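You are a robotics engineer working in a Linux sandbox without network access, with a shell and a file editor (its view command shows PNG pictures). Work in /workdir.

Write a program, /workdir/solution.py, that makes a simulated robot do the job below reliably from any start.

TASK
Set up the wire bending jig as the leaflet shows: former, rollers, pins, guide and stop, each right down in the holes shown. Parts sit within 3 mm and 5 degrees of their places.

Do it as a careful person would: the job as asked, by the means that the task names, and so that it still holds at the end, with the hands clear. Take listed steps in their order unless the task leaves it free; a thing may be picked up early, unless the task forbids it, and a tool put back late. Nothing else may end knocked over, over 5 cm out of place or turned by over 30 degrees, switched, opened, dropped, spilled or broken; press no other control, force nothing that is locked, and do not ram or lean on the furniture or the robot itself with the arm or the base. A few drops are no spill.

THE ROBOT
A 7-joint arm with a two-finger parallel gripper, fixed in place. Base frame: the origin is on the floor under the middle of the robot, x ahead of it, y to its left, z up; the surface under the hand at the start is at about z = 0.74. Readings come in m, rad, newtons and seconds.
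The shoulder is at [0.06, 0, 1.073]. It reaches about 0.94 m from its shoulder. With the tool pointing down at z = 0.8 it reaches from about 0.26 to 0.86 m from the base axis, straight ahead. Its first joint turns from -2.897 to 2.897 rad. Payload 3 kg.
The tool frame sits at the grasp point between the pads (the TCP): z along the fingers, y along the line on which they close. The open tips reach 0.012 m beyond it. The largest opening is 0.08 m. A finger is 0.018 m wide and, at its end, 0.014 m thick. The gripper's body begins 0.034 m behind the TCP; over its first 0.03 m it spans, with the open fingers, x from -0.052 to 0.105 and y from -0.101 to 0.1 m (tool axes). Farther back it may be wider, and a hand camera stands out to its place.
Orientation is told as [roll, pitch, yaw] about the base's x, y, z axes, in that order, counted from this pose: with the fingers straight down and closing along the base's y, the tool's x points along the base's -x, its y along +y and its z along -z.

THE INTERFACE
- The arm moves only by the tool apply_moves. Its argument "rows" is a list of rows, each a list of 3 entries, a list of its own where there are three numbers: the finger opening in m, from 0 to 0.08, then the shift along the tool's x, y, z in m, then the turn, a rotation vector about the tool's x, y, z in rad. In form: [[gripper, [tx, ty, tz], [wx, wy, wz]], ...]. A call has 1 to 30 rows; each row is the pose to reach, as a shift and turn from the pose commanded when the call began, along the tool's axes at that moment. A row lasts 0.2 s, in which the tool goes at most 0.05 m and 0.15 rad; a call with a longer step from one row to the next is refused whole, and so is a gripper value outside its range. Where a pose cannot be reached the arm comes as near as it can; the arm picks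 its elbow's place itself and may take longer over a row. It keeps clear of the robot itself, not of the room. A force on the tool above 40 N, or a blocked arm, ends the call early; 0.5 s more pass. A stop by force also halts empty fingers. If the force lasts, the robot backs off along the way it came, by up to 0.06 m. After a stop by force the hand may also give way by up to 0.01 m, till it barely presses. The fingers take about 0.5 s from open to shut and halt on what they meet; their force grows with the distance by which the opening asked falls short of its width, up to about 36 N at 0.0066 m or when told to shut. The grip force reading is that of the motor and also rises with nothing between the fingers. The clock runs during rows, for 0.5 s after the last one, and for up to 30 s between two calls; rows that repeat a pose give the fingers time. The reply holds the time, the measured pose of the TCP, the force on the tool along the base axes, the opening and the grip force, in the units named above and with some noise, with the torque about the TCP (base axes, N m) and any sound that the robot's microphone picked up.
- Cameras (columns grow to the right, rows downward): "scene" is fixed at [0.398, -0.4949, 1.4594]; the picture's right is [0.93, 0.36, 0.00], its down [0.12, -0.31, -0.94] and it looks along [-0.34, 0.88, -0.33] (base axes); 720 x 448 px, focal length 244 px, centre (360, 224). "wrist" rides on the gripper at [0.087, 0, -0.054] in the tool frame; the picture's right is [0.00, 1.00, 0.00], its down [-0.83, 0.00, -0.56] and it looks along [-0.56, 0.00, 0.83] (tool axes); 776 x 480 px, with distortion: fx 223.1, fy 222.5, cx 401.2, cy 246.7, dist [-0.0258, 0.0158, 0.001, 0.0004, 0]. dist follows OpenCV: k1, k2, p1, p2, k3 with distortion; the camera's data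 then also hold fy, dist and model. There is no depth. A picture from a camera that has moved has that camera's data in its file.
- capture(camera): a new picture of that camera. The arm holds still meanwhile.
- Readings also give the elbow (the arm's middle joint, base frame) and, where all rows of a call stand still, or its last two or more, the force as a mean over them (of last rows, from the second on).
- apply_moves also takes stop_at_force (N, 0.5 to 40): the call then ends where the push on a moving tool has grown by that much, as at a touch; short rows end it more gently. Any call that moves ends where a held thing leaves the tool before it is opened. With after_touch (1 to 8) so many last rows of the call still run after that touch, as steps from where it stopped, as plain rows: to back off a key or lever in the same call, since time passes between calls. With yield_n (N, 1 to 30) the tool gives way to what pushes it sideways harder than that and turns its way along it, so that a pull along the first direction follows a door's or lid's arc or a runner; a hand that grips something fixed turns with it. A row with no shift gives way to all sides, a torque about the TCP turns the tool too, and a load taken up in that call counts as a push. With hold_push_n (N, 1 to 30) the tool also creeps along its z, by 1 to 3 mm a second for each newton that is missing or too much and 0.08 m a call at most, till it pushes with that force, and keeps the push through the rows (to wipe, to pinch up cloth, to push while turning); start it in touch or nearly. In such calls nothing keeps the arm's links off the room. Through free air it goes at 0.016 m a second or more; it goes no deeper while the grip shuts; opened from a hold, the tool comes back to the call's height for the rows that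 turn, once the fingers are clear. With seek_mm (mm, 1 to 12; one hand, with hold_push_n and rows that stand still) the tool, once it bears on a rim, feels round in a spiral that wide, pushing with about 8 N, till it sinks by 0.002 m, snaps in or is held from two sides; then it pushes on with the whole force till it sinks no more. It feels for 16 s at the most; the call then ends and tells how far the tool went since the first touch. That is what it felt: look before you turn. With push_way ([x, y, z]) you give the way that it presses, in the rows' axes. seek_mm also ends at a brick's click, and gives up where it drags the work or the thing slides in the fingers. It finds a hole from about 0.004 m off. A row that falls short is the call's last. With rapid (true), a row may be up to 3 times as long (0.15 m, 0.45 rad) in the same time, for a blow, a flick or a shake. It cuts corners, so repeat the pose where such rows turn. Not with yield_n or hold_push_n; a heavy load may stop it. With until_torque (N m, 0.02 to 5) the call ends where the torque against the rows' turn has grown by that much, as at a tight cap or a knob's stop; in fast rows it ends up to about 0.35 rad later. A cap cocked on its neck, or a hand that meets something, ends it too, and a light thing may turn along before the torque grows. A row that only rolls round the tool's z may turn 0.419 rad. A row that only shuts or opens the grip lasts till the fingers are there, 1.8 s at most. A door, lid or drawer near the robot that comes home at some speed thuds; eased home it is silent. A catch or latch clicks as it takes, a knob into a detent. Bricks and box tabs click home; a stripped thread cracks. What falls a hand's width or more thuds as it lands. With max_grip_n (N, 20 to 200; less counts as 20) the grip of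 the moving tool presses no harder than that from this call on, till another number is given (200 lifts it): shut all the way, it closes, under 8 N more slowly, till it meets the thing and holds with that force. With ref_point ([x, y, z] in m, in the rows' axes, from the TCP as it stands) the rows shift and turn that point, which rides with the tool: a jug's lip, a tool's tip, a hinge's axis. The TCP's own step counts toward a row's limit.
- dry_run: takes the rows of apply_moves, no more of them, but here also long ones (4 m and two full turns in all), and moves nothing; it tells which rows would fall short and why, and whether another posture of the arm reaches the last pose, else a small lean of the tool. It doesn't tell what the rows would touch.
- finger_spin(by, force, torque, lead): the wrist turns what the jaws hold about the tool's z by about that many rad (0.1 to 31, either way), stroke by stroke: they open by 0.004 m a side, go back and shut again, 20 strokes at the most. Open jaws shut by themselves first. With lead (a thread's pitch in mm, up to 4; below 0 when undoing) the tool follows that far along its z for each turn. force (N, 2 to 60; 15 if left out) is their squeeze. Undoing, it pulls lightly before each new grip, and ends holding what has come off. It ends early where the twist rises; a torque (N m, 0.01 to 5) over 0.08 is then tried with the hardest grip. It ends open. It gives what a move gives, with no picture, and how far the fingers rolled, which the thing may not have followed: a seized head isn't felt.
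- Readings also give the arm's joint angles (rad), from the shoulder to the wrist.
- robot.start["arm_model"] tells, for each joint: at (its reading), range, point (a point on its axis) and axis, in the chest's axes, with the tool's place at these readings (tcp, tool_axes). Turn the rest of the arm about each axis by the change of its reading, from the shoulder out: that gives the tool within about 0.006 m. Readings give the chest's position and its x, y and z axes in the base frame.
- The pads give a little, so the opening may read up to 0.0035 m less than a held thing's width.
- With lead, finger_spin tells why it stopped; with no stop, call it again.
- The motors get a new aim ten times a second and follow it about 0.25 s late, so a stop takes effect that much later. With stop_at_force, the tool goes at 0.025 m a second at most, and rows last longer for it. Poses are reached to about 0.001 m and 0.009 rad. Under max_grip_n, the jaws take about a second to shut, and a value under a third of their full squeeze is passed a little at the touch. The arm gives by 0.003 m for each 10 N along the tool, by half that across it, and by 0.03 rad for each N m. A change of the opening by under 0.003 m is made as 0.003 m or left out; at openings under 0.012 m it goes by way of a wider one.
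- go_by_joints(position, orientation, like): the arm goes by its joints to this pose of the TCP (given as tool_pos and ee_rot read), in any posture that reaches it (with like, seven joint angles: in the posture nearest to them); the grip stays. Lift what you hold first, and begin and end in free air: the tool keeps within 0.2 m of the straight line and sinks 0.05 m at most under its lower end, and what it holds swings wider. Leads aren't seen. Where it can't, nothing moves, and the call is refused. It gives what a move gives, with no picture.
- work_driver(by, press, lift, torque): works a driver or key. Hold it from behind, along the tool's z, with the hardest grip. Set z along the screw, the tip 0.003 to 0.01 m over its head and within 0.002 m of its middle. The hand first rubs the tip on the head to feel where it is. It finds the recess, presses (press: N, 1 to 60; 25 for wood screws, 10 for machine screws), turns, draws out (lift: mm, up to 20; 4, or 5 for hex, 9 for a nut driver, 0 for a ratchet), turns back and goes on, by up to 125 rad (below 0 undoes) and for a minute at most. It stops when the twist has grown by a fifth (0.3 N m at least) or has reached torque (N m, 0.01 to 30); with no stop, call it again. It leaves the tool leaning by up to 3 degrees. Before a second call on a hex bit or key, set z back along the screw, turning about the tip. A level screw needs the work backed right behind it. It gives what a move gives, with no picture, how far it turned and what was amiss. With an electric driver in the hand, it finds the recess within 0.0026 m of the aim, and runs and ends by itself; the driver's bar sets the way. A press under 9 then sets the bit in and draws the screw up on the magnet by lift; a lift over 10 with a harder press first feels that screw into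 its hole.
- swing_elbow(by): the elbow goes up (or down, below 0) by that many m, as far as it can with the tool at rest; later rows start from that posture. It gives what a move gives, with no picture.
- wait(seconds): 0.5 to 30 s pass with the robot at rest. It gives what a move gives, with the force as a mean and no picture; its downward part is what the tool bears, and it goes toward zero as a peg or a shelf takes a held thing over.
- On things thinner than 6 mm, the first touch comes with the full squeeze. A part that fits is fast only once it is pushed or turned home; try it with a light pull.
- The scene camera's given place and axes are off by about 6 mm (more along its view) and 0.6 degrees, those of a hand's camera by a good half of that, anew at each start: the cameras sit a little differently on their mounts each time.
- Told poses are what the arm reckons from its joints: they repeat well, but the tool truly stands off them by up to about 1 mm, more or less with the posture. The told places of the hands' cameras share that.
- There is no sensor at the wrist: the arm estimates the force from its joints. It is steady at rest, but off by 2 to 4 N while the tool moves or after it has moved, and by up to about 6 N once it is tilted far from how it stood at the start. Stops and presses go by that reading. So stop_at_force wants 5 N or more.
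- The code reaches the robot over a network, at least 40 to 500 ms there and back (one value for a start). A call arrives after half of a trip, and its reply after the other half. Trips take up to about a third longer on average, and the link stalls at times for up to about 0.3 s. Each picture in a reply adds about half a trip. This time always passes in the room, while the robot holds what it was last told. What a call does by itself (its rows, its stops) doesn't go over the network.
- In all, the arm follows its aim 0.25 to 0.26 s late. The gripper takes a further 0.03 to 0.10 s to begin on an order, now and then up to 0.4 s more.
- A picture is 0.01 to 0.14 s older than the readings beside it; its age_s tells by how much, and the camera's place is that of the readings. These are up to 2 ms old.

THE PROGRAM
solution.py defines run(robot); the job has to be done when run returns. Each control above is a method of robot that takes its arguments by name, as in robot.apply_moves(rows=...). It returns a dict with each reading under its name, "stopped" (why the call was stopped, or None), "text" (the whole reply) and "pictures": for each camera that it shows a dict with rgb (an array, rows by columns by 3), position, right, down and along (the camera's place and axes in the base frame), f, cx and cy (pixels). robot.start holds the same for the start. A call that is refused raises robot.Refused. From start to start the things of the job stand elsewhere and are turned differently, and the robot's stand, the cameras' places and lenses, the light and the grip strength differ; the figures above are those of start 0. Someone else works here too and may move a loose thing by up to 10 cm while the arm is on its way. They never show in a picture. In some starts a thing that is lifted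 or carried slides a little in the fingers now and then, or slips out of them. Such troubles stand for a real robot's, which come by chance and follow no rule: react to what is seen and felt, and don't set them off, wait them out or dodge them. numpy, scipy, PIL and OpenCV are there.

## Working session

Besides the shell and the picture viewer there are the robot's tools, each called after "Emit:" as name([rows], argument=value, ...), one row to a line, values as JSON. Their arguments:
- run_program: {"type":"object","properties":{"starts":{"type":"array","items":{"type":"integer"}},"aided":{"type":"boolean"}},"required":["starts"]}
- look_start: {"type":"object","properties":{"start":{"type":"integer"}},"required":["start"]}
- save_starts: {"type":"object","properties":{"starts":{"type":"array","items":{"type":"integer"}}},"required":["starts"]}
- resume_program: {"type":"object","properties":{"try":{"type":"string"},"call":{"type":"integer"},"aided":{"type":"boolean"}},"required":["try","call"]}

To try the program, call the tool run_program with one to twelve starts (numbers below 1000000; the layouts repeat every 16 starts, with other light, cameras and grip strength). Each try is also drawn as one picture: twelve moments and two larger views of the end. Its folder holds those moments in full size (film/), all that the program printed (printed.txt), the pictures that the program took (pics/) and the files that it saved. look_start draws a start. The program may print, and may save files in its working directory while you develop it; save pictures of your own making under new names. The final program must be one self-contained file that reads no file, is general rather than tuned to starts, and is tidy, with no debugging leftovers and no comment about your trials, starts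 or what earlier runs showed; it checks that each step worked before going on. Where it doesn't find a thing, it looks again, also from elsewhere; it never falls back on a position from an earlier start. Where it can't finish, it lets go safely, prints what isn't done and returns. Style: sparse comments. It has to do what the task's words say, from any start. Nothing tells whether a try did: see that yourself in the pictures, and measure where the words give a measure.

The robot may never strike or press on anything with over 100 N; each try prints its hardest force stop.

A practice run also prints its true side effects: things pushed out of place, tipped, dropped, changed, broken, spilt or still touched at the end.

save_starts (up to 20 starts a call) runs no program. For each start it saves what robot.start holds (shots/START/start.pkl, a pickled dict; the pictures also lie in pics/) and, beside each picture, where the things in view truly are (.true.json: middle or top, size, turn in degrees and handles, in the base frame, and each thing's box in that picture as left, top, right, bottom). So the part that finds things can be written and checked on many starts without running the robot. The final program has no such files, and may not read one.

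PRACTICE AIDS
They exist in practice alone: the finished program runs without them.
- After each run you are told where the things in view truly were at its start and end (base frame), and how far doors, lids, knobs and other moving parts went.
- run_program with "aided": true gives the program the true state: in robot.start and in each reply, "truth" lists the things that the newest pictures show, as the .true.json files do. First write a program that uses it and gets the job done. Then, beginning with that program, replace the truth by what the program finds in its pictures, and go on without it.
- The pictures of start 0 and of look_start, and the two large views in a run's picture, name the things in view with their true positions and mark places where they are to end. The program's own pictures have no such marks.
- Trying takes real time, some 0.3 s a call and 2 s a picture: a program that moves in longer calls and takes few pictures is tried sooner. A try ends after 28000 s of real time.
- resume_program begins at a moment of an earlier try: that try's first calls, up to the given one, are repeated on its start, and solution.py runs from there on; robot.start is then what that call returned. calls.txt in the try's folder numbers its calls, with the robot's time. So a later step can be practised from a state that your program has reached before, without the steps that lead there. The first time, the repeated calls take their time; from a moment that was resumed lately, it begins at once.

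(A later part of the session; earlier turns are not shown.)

View /workdir/runs/034_start112/film.png

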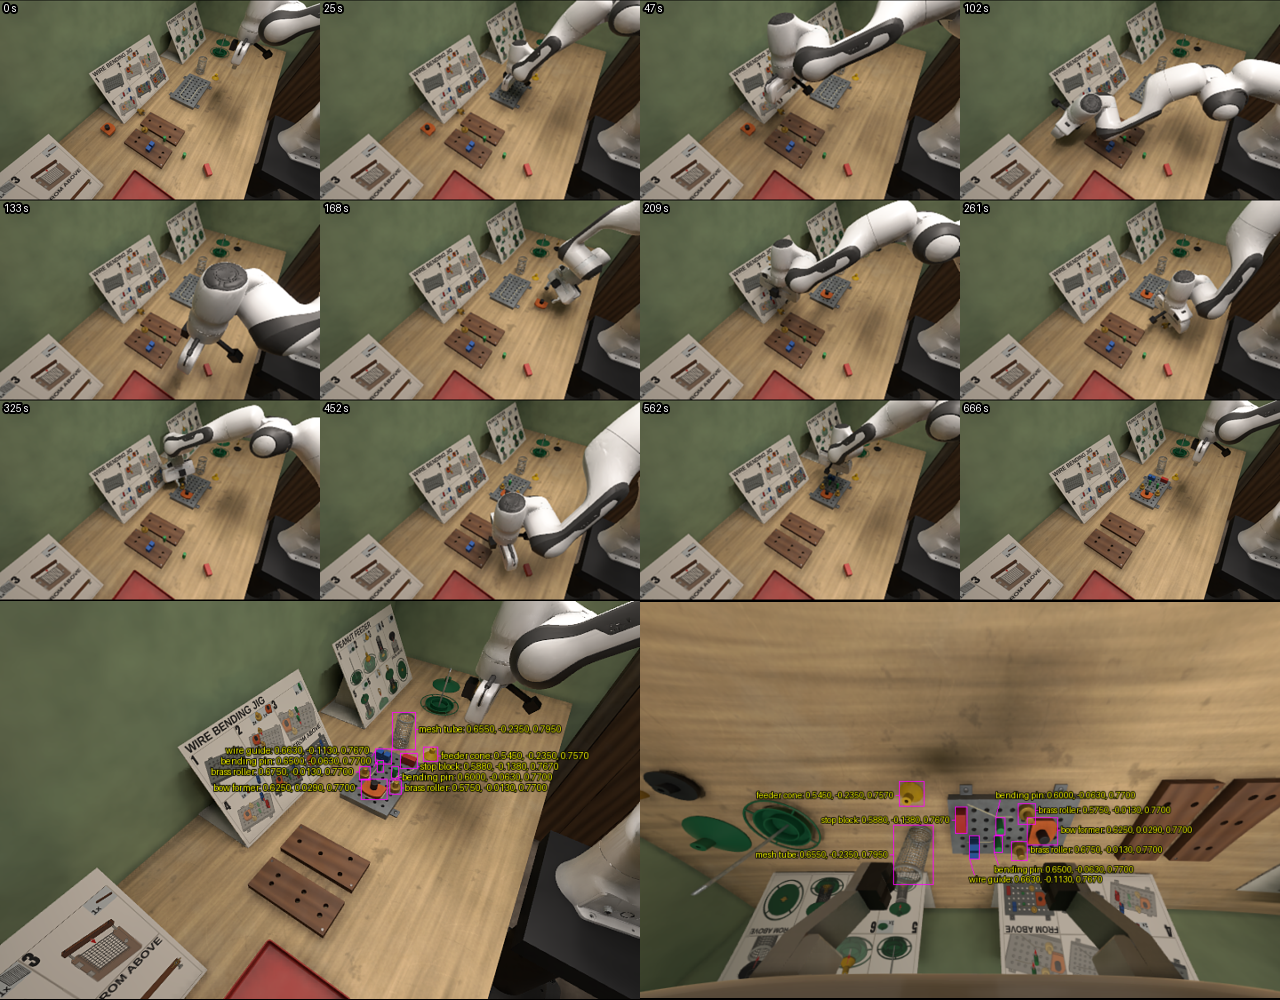

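View /workdir/runs/034_start111/film.png

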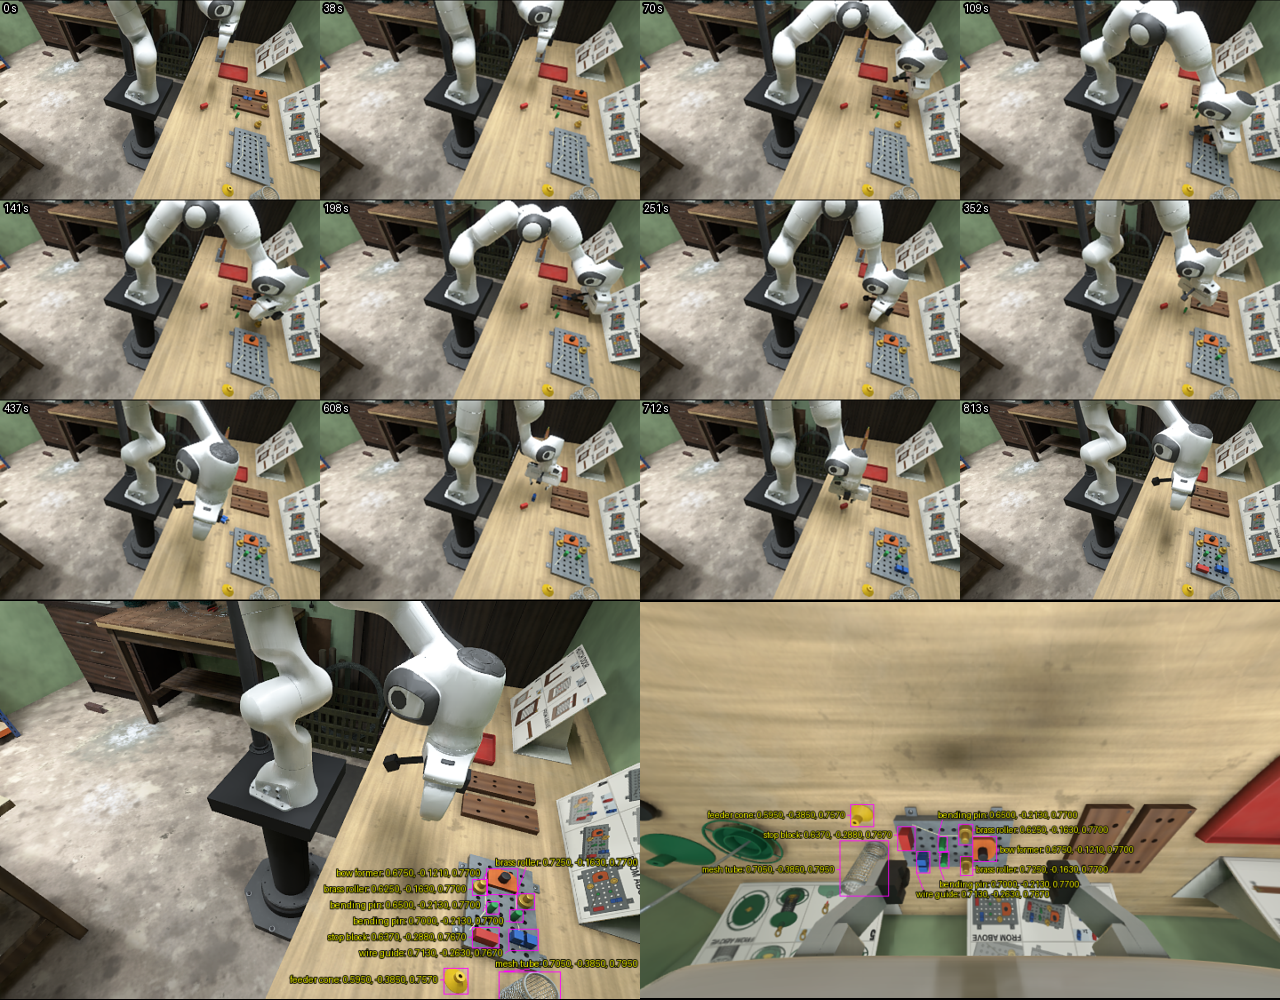

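View /workdir/runs/034_start122/film.png

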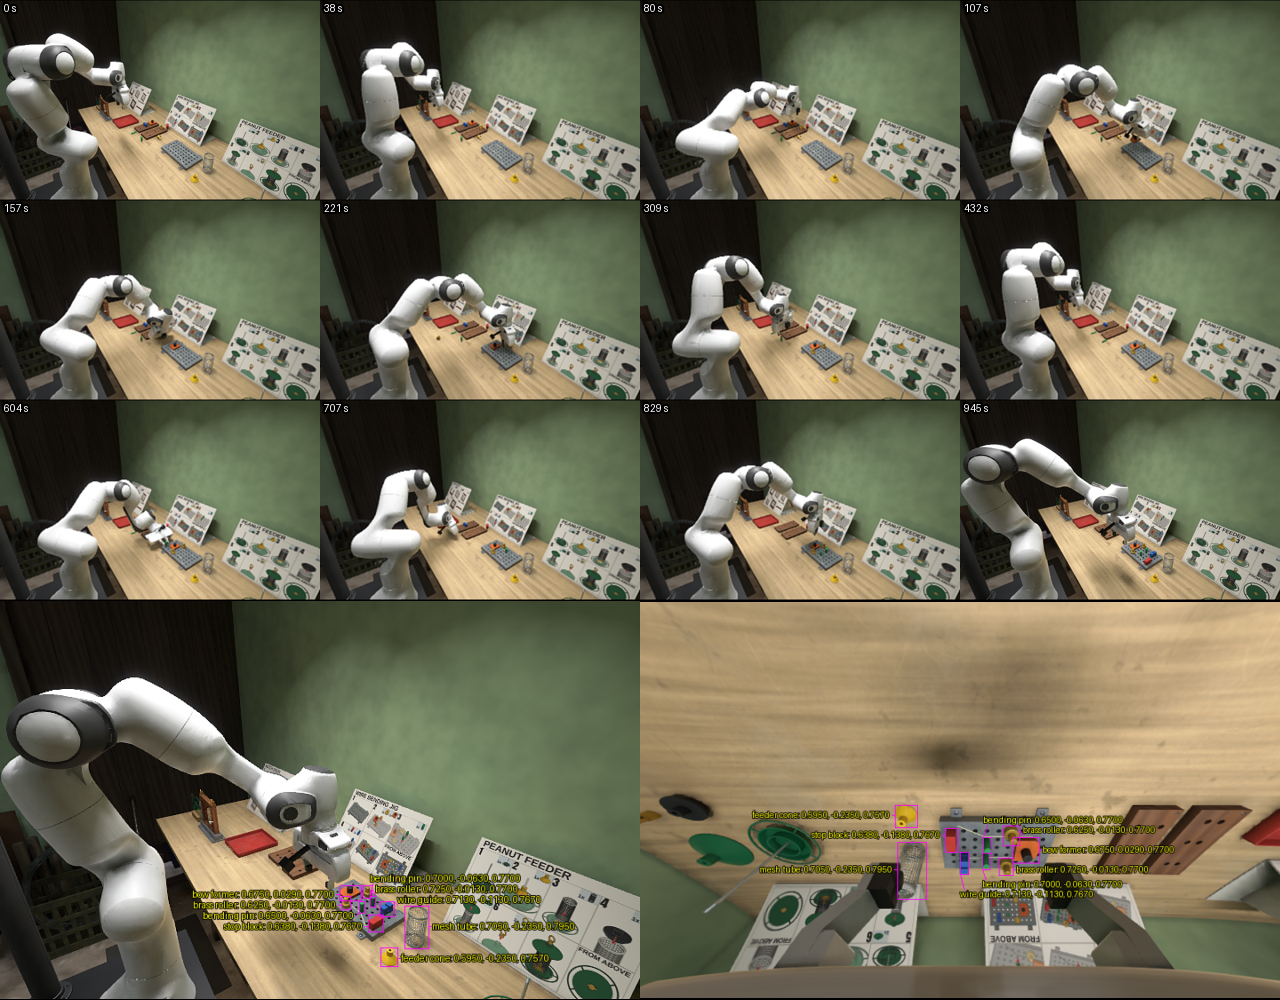

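```bash
cd /workdir && for s in $(seq 111 122); do echo "== $s"; cat runs/034_start$s/printed.txt; done; python dev/lint.py; grep -n "open(\|np.load\|imread\|pickle\|truth" solution.py; grep -c "#" solution.py; grep -n "#" solution.py | head -60
```

```text
== 111
Looking again: stopped in row 9: the held thing left the tool
Looking again: stopped in row 8: the held thing left the tool
Looking again: stopped in row 11: the held thing left the tool
The jig is set up.
== 112
Looking again: the former is not in the fingers as it should be
The jig is set up.
== 113
The jig is set up.
== 114
The jig is set up.
== 115
The jig is set up.
== 116
The jig is set up.
== 117
The jig is set up.
== 118
The jig is set up.
== 119
The jig is set up.
== 120
The jig is set up.
== 121
The jig is set up.
== 122
Looking again: stopped in row 6: the held thing left the tool
Looking again: stopped in row 9: the held thing left the tool
Looking again: stopped in row 5: the held thing left the tool
The jig is set up.
unused def run
2052 lines
18
25:# ---------------------------------------------------------------- geometry
188:# ---------------------------------------------------------------- cameras
291:            # Glare clips red first, and so makes warm colours look paler than they are.
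330:# ---------------------------------------------------------------- the plate
489:# ---------------------------------------------------------------- the parts
569:# Places: along the plate, across it (mm from its middle hole) and the turn, as the leaflet's top view shows them.
584:# ---------------------------------------------------------------- fitting a part to pictures
863:# ---------------------------------------------------------------- the bench and what stands on it
1079:# ---------------------------------------------------------------- the arm
1251:# ---------------------------------------------------------------- planning grips and ways
1260:# Where the pads take a part (mm): x, height, the height they must stay above, the axis they shut along, width.
1261:# Those with no such floor are for a part that lies with its pegs up.
1277:# How a part may be left on the bench when it cannot go into holes at once, the best first: degrees about its x and y.
1381:# A way to take a part, and one to leave it: its pose then, and whether that is in holes.
1641:# ---------------------------------------------------------------- the job
1712:    # ---- going places
1756:    # ---- looking
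1881:    # ---- handling
```

```bash
cd /workdir && sed -n 1,75p runs/034_start112/calls.txt | cut -c1-220; ls runs/034_start112/pics | head -70; sed -n 1881,2052p solution.py
```

```text
1 0.1 s capture
2 2.2 s apply_moves
3 5.8 s apply_moves
4 5.8 s capture
5 9.1 s apply_moves
6 9.1 s capture
7 12.2 s apply_moves
8 12.3 s capture
9 15.5 s apply_moves
10 15.6 s capture
11 19.9 s apply_moves
12 21.6 s apply_moves
13 25.2 s apply_moves
14 26.6 s apply_moves
15 28.9 s apply_moves
16 30.9 s apply_moves
17 31.1 s capture
18 33.4 s apply_moves
19 33.5 s capture
20 35.8 s apply_moves
21 36.7 s swing_elbow
22 37.0 s capture
23 39.2 s apply_moves
24 40.8 s wait
25 41.9 s swing_elbow
26 42.0 s capture
27 43.8 s apply_moves
28 43.9 s capture
29 45.4 s apply_moves
30 45.5 s capture
31 47.1 s apply_moves
32 47.2 s capture
33 49.1 s apply_moves
34 49.2 s capture
35 51.4 s apply_moves
36 51.5 s capture
37 62.4 s apply_moves
38 65.4 s apply_moves
39 66.5 s swing_elbow
40 66.6 s capture
41 68.9 s apply_moves
42 70.0 s swing_elbow
43 70.1 s capture
44 71.6 s apply_moves
45 72.5 s swing_elbow
46 72.6 s capture
47 82.9 s apply_moves
48 83.8 s swing_elbow
49 87.2 s apply_moves
50 90.5 s apply_moves
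51 93.5 s apply_moves
52 93.5 s capture
53 96.8 s apply_moves
54 97.7 s apply_moves
55 99.5 s apply_moves
56 102.1 s apply_moves
57 102.2 s capture
58 106.7 s apply_moves
59 110.8 s apply_moves
60 114.9 s apply_moves
61 119.0 s apply_moves
62 120.6 s apply_moves
63 122.6 s apply_moves
64 125.3 s apply_moves
65 126.2 s swing_elbow
66 128.0 s apply_moves
67 128.8 s swing_elbow
68 129.1 s capture
69 131.3 s apply_moves
70 131.4 s capture
71 133.5 s apply_moves
72 135.1 s wait
73 135.2 s capture
74 137.3 s apply_moves
75 137.4 s capture
000_scene.json
000_scene.png
000_wrist.json
000_wrist.png
001_wrist.json
001_wrist.png
005_wrist.json
005_wrist.png
007_wrist.json
007_wrist.png
010_wrist.json
010_wrist.png
012_wrist.json
012_wrist.png
022_wrist.json
022_wrist.png
024_wrist.json
024_wrist.png
028_wrist.json
028_wrist.png
033_wrist.json
033_wrist.png
035_wrist.json
035_wrist.png
037_wrist.json
037_wrist.png
040_wrist.json
040_wrist.png
042_wrist.json
042_wrist.png
044_wrist.json
044_wrist.png
049_wrist.json
049_wrist.png
053_wrist.json
053_wrist.png
056_wrist.json
056_wrist.png
064_wrist.json
064_wrist.png
071_wrist.json
071_wrist.png
085_wrist.json
085_wrist.png
087_wrist.json
087_wrist.png
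091_wrist.json
091_wrist.png
093_wrist.json
093_wrist.png
095_wrist.json
095_wrist.png
098_wrist.json
098_wrist.png
100_wrist.json
100_wrist.png
102_wrist.json
102_wrist.png
106_wrist.json
106_wrist.png
109_wrist.json
109_wrist.png
112_wrist.json
112_wrist.png
115_wrist.json
115_wrist.png
118_wrist.json
118_wrist.png
124_wrist.json
124_wrist.png
    # ---- handling

    def take(self, part, pick):
        arm, kind = self.arm, part.kind
        arm.grip(pick.opening)
        self.failed_picks.append(pick.tool)
        self.inspected = False
        self.travel(backed(pick.tool, BACK_OFF))
        view, way_out = arm.look(), arm.aim
        prior = trust(kind, part.T, np.eye(3), part.centre, (0.25, 0.25, 0.1), (0.003, 0.003, 0.005))
        T, _ = refine(kind, part.T, [view], self.blockers(part), (4, 3, 3), prior)
        fit = match(kind, T, [view], self.blockers(part))
        if fit < 0.5 or apart(T, part.T)[0] > 3 * MM:
            raise Retry(f"the {kind.name} is not where it was")
        tool = shifted(pick.tool, moved(T, kind.middle) - part.centre)
        reason = arm.go(tool, 4 * MM, stop_at_force=TOUCH) or arm.trim(tool)
        hold = squared(inverse(arm.tool) @ T, pick.handle)
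        reason = reason or arm.grip(0)
        misfit = abs(arm.width / MM - pick.handle.width + 0.5) > (3 if pick.handle.axis else 10)
        if reason or misfit or arm.width < EMPTY:
            arm.grip(pick.opening)
            arm.go(way_out, 8 * MM)
            raise Retry(reason or f"the fingers did not shut well on the {kind.name}")
        self.failed_picks.pop()
        self.carried, self.grip = part, pick._replace(cost=0.0, hold=hold)
        self.go(shifted(arm.aim, BACK_OFF * UP), step=5 * MM)
        self.look_in_hand()

    def insert(self, goal):
        """Lowers the pegs into their holes, feeling for them if need be. False if the part slid too far on the way."""
        arm, kind, planned = self.arm, self.carried.kind, goal @ inverse(self.grip.hold)
        self.travel(shifted(planned, (PEG_LENGTH + 45 * MM) * UP))
        self.go(shifted(planned, (PEG_LENGTH + 16 * MM) * UP), step=6 * MM)
        view = self.look_in_hand()
        goal = kind.nearest_alike(goal, planned @ self.grip.hold)
        told = view.frame
        align(view, self.plate)
        tool = told @ inverse(view.frame) @ goal @ inverse(self.grip.hold)
        if np.greater(apart(tool, planned), (3 * MM, 0.05)).any():
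            self.go(shifted(arm.aim, 25 * MM * UP), step=5 * MM)
            return False
        for height in (8 * MM, 4 * MM):
            arm.trim(shifted(tool, (PEG_LENGTH + height) * UP))
        arm.shift(-(PEG_LENGTH + 12 * MM) * UP, 1.5 * MM, stop_at_force=PUSH)
        first = arm.tool[2, 3]
        if first - tool[2, 3] > 2 * MM:
            arm.follow([arm.aim] * 4, hold_push_n=PUSH, seek_mm=4, push_way=(-UP @ arm.aim[:3, :3]).tolist())
        if arm.tool[2, 3] > max(tool[2, 3] + 6 * MM, first - 4 * MM):
            self.go(shifted(arm.aim, 25 * MM * UP), roughly=True, step=5 * MM)
            self.look_in_hand()
            raise Retry(f"the {kind.name} does not go into its holes")
        return True

    def lay_down(self, goal):
        """Lowers the part till it bears. A stop well above the bench counts only if it comes again."""
        arm, tool = self.arm, goal @ inverse(self.grip.hold)
        self.travel(shifted(tool, BACK_OFF * UP))
        for force in (6, TOUCH, PUSH):
            arm.go(shifted(tool, -3 * MM * UP), 2.5 * MM, stop_at_force=force)
            if arm.tool[2, 3] < tool[2, 3] + 4 * MM:
                break
        return True

    def release(self):
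        arm = self.arm
        self.carried.T = arm.tool @ self.grip.hold
        self.carried = None
        arm.grip(arm.width + RELEASE_PLAY)
        self.go(backed(arm.aim, BACK_OFF), roughly=True, step=8 * MM)

    def deliver(self, way, seat):
        """Sets the part down as planned, or elsewhere if that no longer suits the way it lies in the fingers."""
        kind, planner = self.carried.kind, self.planner(self.carried)
        for _ in range(3):
            goal = kind.nearest_alike(way.goal, way.goal @ inverse(way.pick.hold) @ self.grip.hold)
            tool, opening = goal @ inverse(self.grip.hold), self.arm.width + RELEASE_PLAY
            if np.isinf(planner.rate(tool[None], np.array([opening]), 2.5 * MM)[0]):
                way = planner.transfer(kind, [self.grip], seat)
                if not way:
                    break
                goal = way.goal
            if self.insert(goal) if way.seats else self.lay_down(goal):
                return self.release()
        raise Retry(f"the {kind.name} does not go into its place")

    def move(self, part, seat, tries):
        """Brings the part into the seat or a step nearer; with no seat, to the open bench. False if no grip suits."""
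        self.examine(part)
        if part in self.seated:
            return True
        kind, planner = part.kind, self.planner(part)
        for source, aim in ((planner.picks, seat), *[(planner.askew_picks, seat)] * 2, (planner.pinches, None)):
            picks = [pick for pick in source(kind, part.T)
                     if all(np.greater(apart(pick.tool, tool), (5 * MM, 0.2)).any() for tool in self.failed_picks)]
            way = planner.transfer(kind, picks, aim, tries * REGRIP_COST)
            if way:
                self.take(part, way.pick)
                self.deliver(way, aim)
                self.book(part, [self.arm.look()])
                return True
        self.failed_picks = []
        return False

    def advance(self, slot, tries):
        """Moves a part toward that place, or clears away another that leaves no room to grip or to seat it."""
        kind, seat = SLOTS[slot][0], self.seat(slot)
        part = nearest([part for part in self.loose if part.kind is kind], seat)
        if not part:
            raise Retry(f"no {kind.name} is to be seen")
        seatable = self.planner(part).has_room(kind, seat)
        if seatable and self.move(part, seat, tries):
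            return
        cramped = part.T if seatable else seat
        other = nearest([other for other in self.loose if other is not part], cramped)
        if not (other and apart(other.T, cramped)[0] < 0.1 and self.move(other, None, tries)):
            raise Retry(f"there is no room to {'grip' if seatable else 'seat'} the {kind.name}")

    def empty_hand(self):
        """Leaves a part that is still held on the open bench, or failing that on what is under it."""
        arm = self.arm
        if self.carried and arm.width < EMPTY:
            self.carried = None
            arm.shift(30 * MM * UP)
        if self.carried:
            way = self.planner(self.carried).transfer(self.carried.kind, [self.grip], None)
            try:
                if not way:
                    raise Retry("there is no room on the bench")
                self.lay_down(way.goal)
            except Retry:
                arm.shift((self.scene.level - arm.aim[2, 3]) * UP, 2.5 * MM, stop_at_force=6)
            self.release()

    def attempt(self, step, done):
        """Takes the step till it is done, with a new look at the bench after each setback."""
        for tries in range(1, TRIES + 1):
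            if done():
                break
            try:
                self.empty_hand()
                if self.plate is not None and not self.surveyed:
                    self.survey()
                step(tries)
            except self.setbacks as trouble:
                print(f"Looking again: {str(trouble).split(';')[0]}")
                self.surveyed = False

    def work(self):
        self.attempt(lambda _: self.meet_plate(), lambda: self.plate is not None)
        for _ in range(0 if self.plate is None else 3):
            for slot in range(len(SLOTS)):
                self.attempt(functools.partial(self.advance, slot), lambda: self.seated[slot])
            self.attempt(lambda _: self.inspect(), lambda: self.inspected)

    def finish(self):
        """Leaves the hand empty and clear of everything, and tells what is not done."""
        try:
            self.empty_hand()
            self.cruise(0.45, self.arm.aim[1, 3])
        except self.setbacks as trouble:
            print(f"Could not park the arm: {trouble}")
        missing = [kind.name for (kind, _), part in zip(SLOTS, self.seated) if not part]
        print(f"Not done: {', '.join(missing)}" if missing else "The jig is set up.")


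def run(robot):
    job = Job(robot)
    try:
        job.work()
    finally:
        job.finish()
```

```bash
cd /workdir && python - <<'E'
import cv2,numpy as np
ims=[]
for n in ('064','071','085','087'):
    im=cv2.imread(f'runs/034_start112/pics/{n}_wrist.png'); cv2.putText(im,n,(10,30),0,1,(0,255,255),2); ims.append(im)
cv2.imwrite('/tmp/m112.png',np.vstack([np.hstack(ims[:2]),np.hstack(ims[2:])]))
E
grep -n "def look_in_hand" -A28 solution.py
```

```text
1864:    def look_in_hand(self):
1865-        kind, view = self.carried.kind, self.arm.look()
1866-        hold, fit = fit_in_hand(kind, self.grip.hold, view, [-self.grip.tool[2, :3], -view.tool[2, :3]])
1867-        if fit < 0.45:
1868-            raise Retry(f"the {kind.name} is not in the fingers as it should be")
1869-        self.grip = self.grip._replace(hold=hold, tool=view.tool)
1870-        return view
1871-
1872-    def inspect(self):
1873-        """Looks the seated parts over, and counts as loose any that is not right down in its place."""
1874-        spots = moved(self.plate, np.array([[-50, 0, 15], [60, 0, 15]]) * MM)
1875-        views = [view for spot in spots for view in self.look_round(spot)]
1876-        for slot, part in enumerate(self.seated):
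1877-            if part and not sits(part.kind, self.seat(slot), views, self.blockers(part)):
1878-                self.seated[slot] = None
1879-        self.inspected = True
1880-
1881-    # ---- handling
1882-
1883-    def take(self, part, pick):
1884-        arm, kind = self.arm, part.kind
1885-        arm.grip(pick.opening)
1886-        self.failed_picks.append(pick.tool)
1887-        self.inspected = False
1888-        self.travel(backed(pick.tool, BACK_OFF))
1889-        view, way_out = arm.look(), arm.aim
1890-        prior = trust(kind, part.T, np.eye(3), part.centre, (0.25, 0.25, 0.1), (0.003, 0.003, 0.005))
1891-        T, _ = refine(kind, part.T, [view], self.blockers(part), (4, 3, 3), prior)
1892-        fit = match(kind, T, [view], self.blockers(part))
```

View /tmp/m112.png

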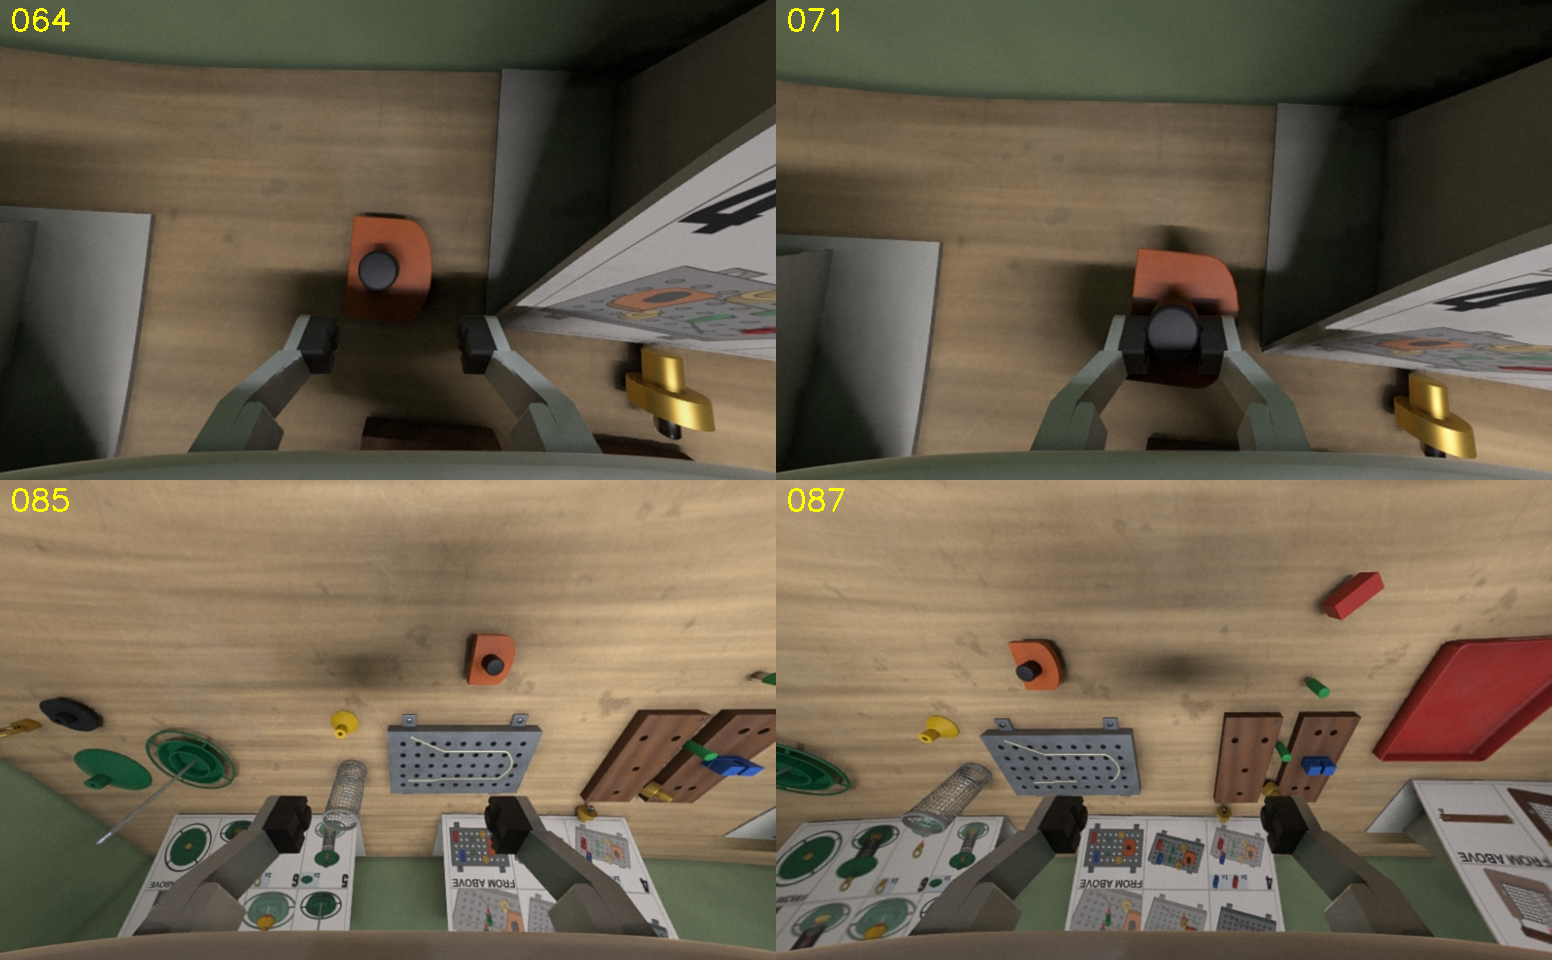

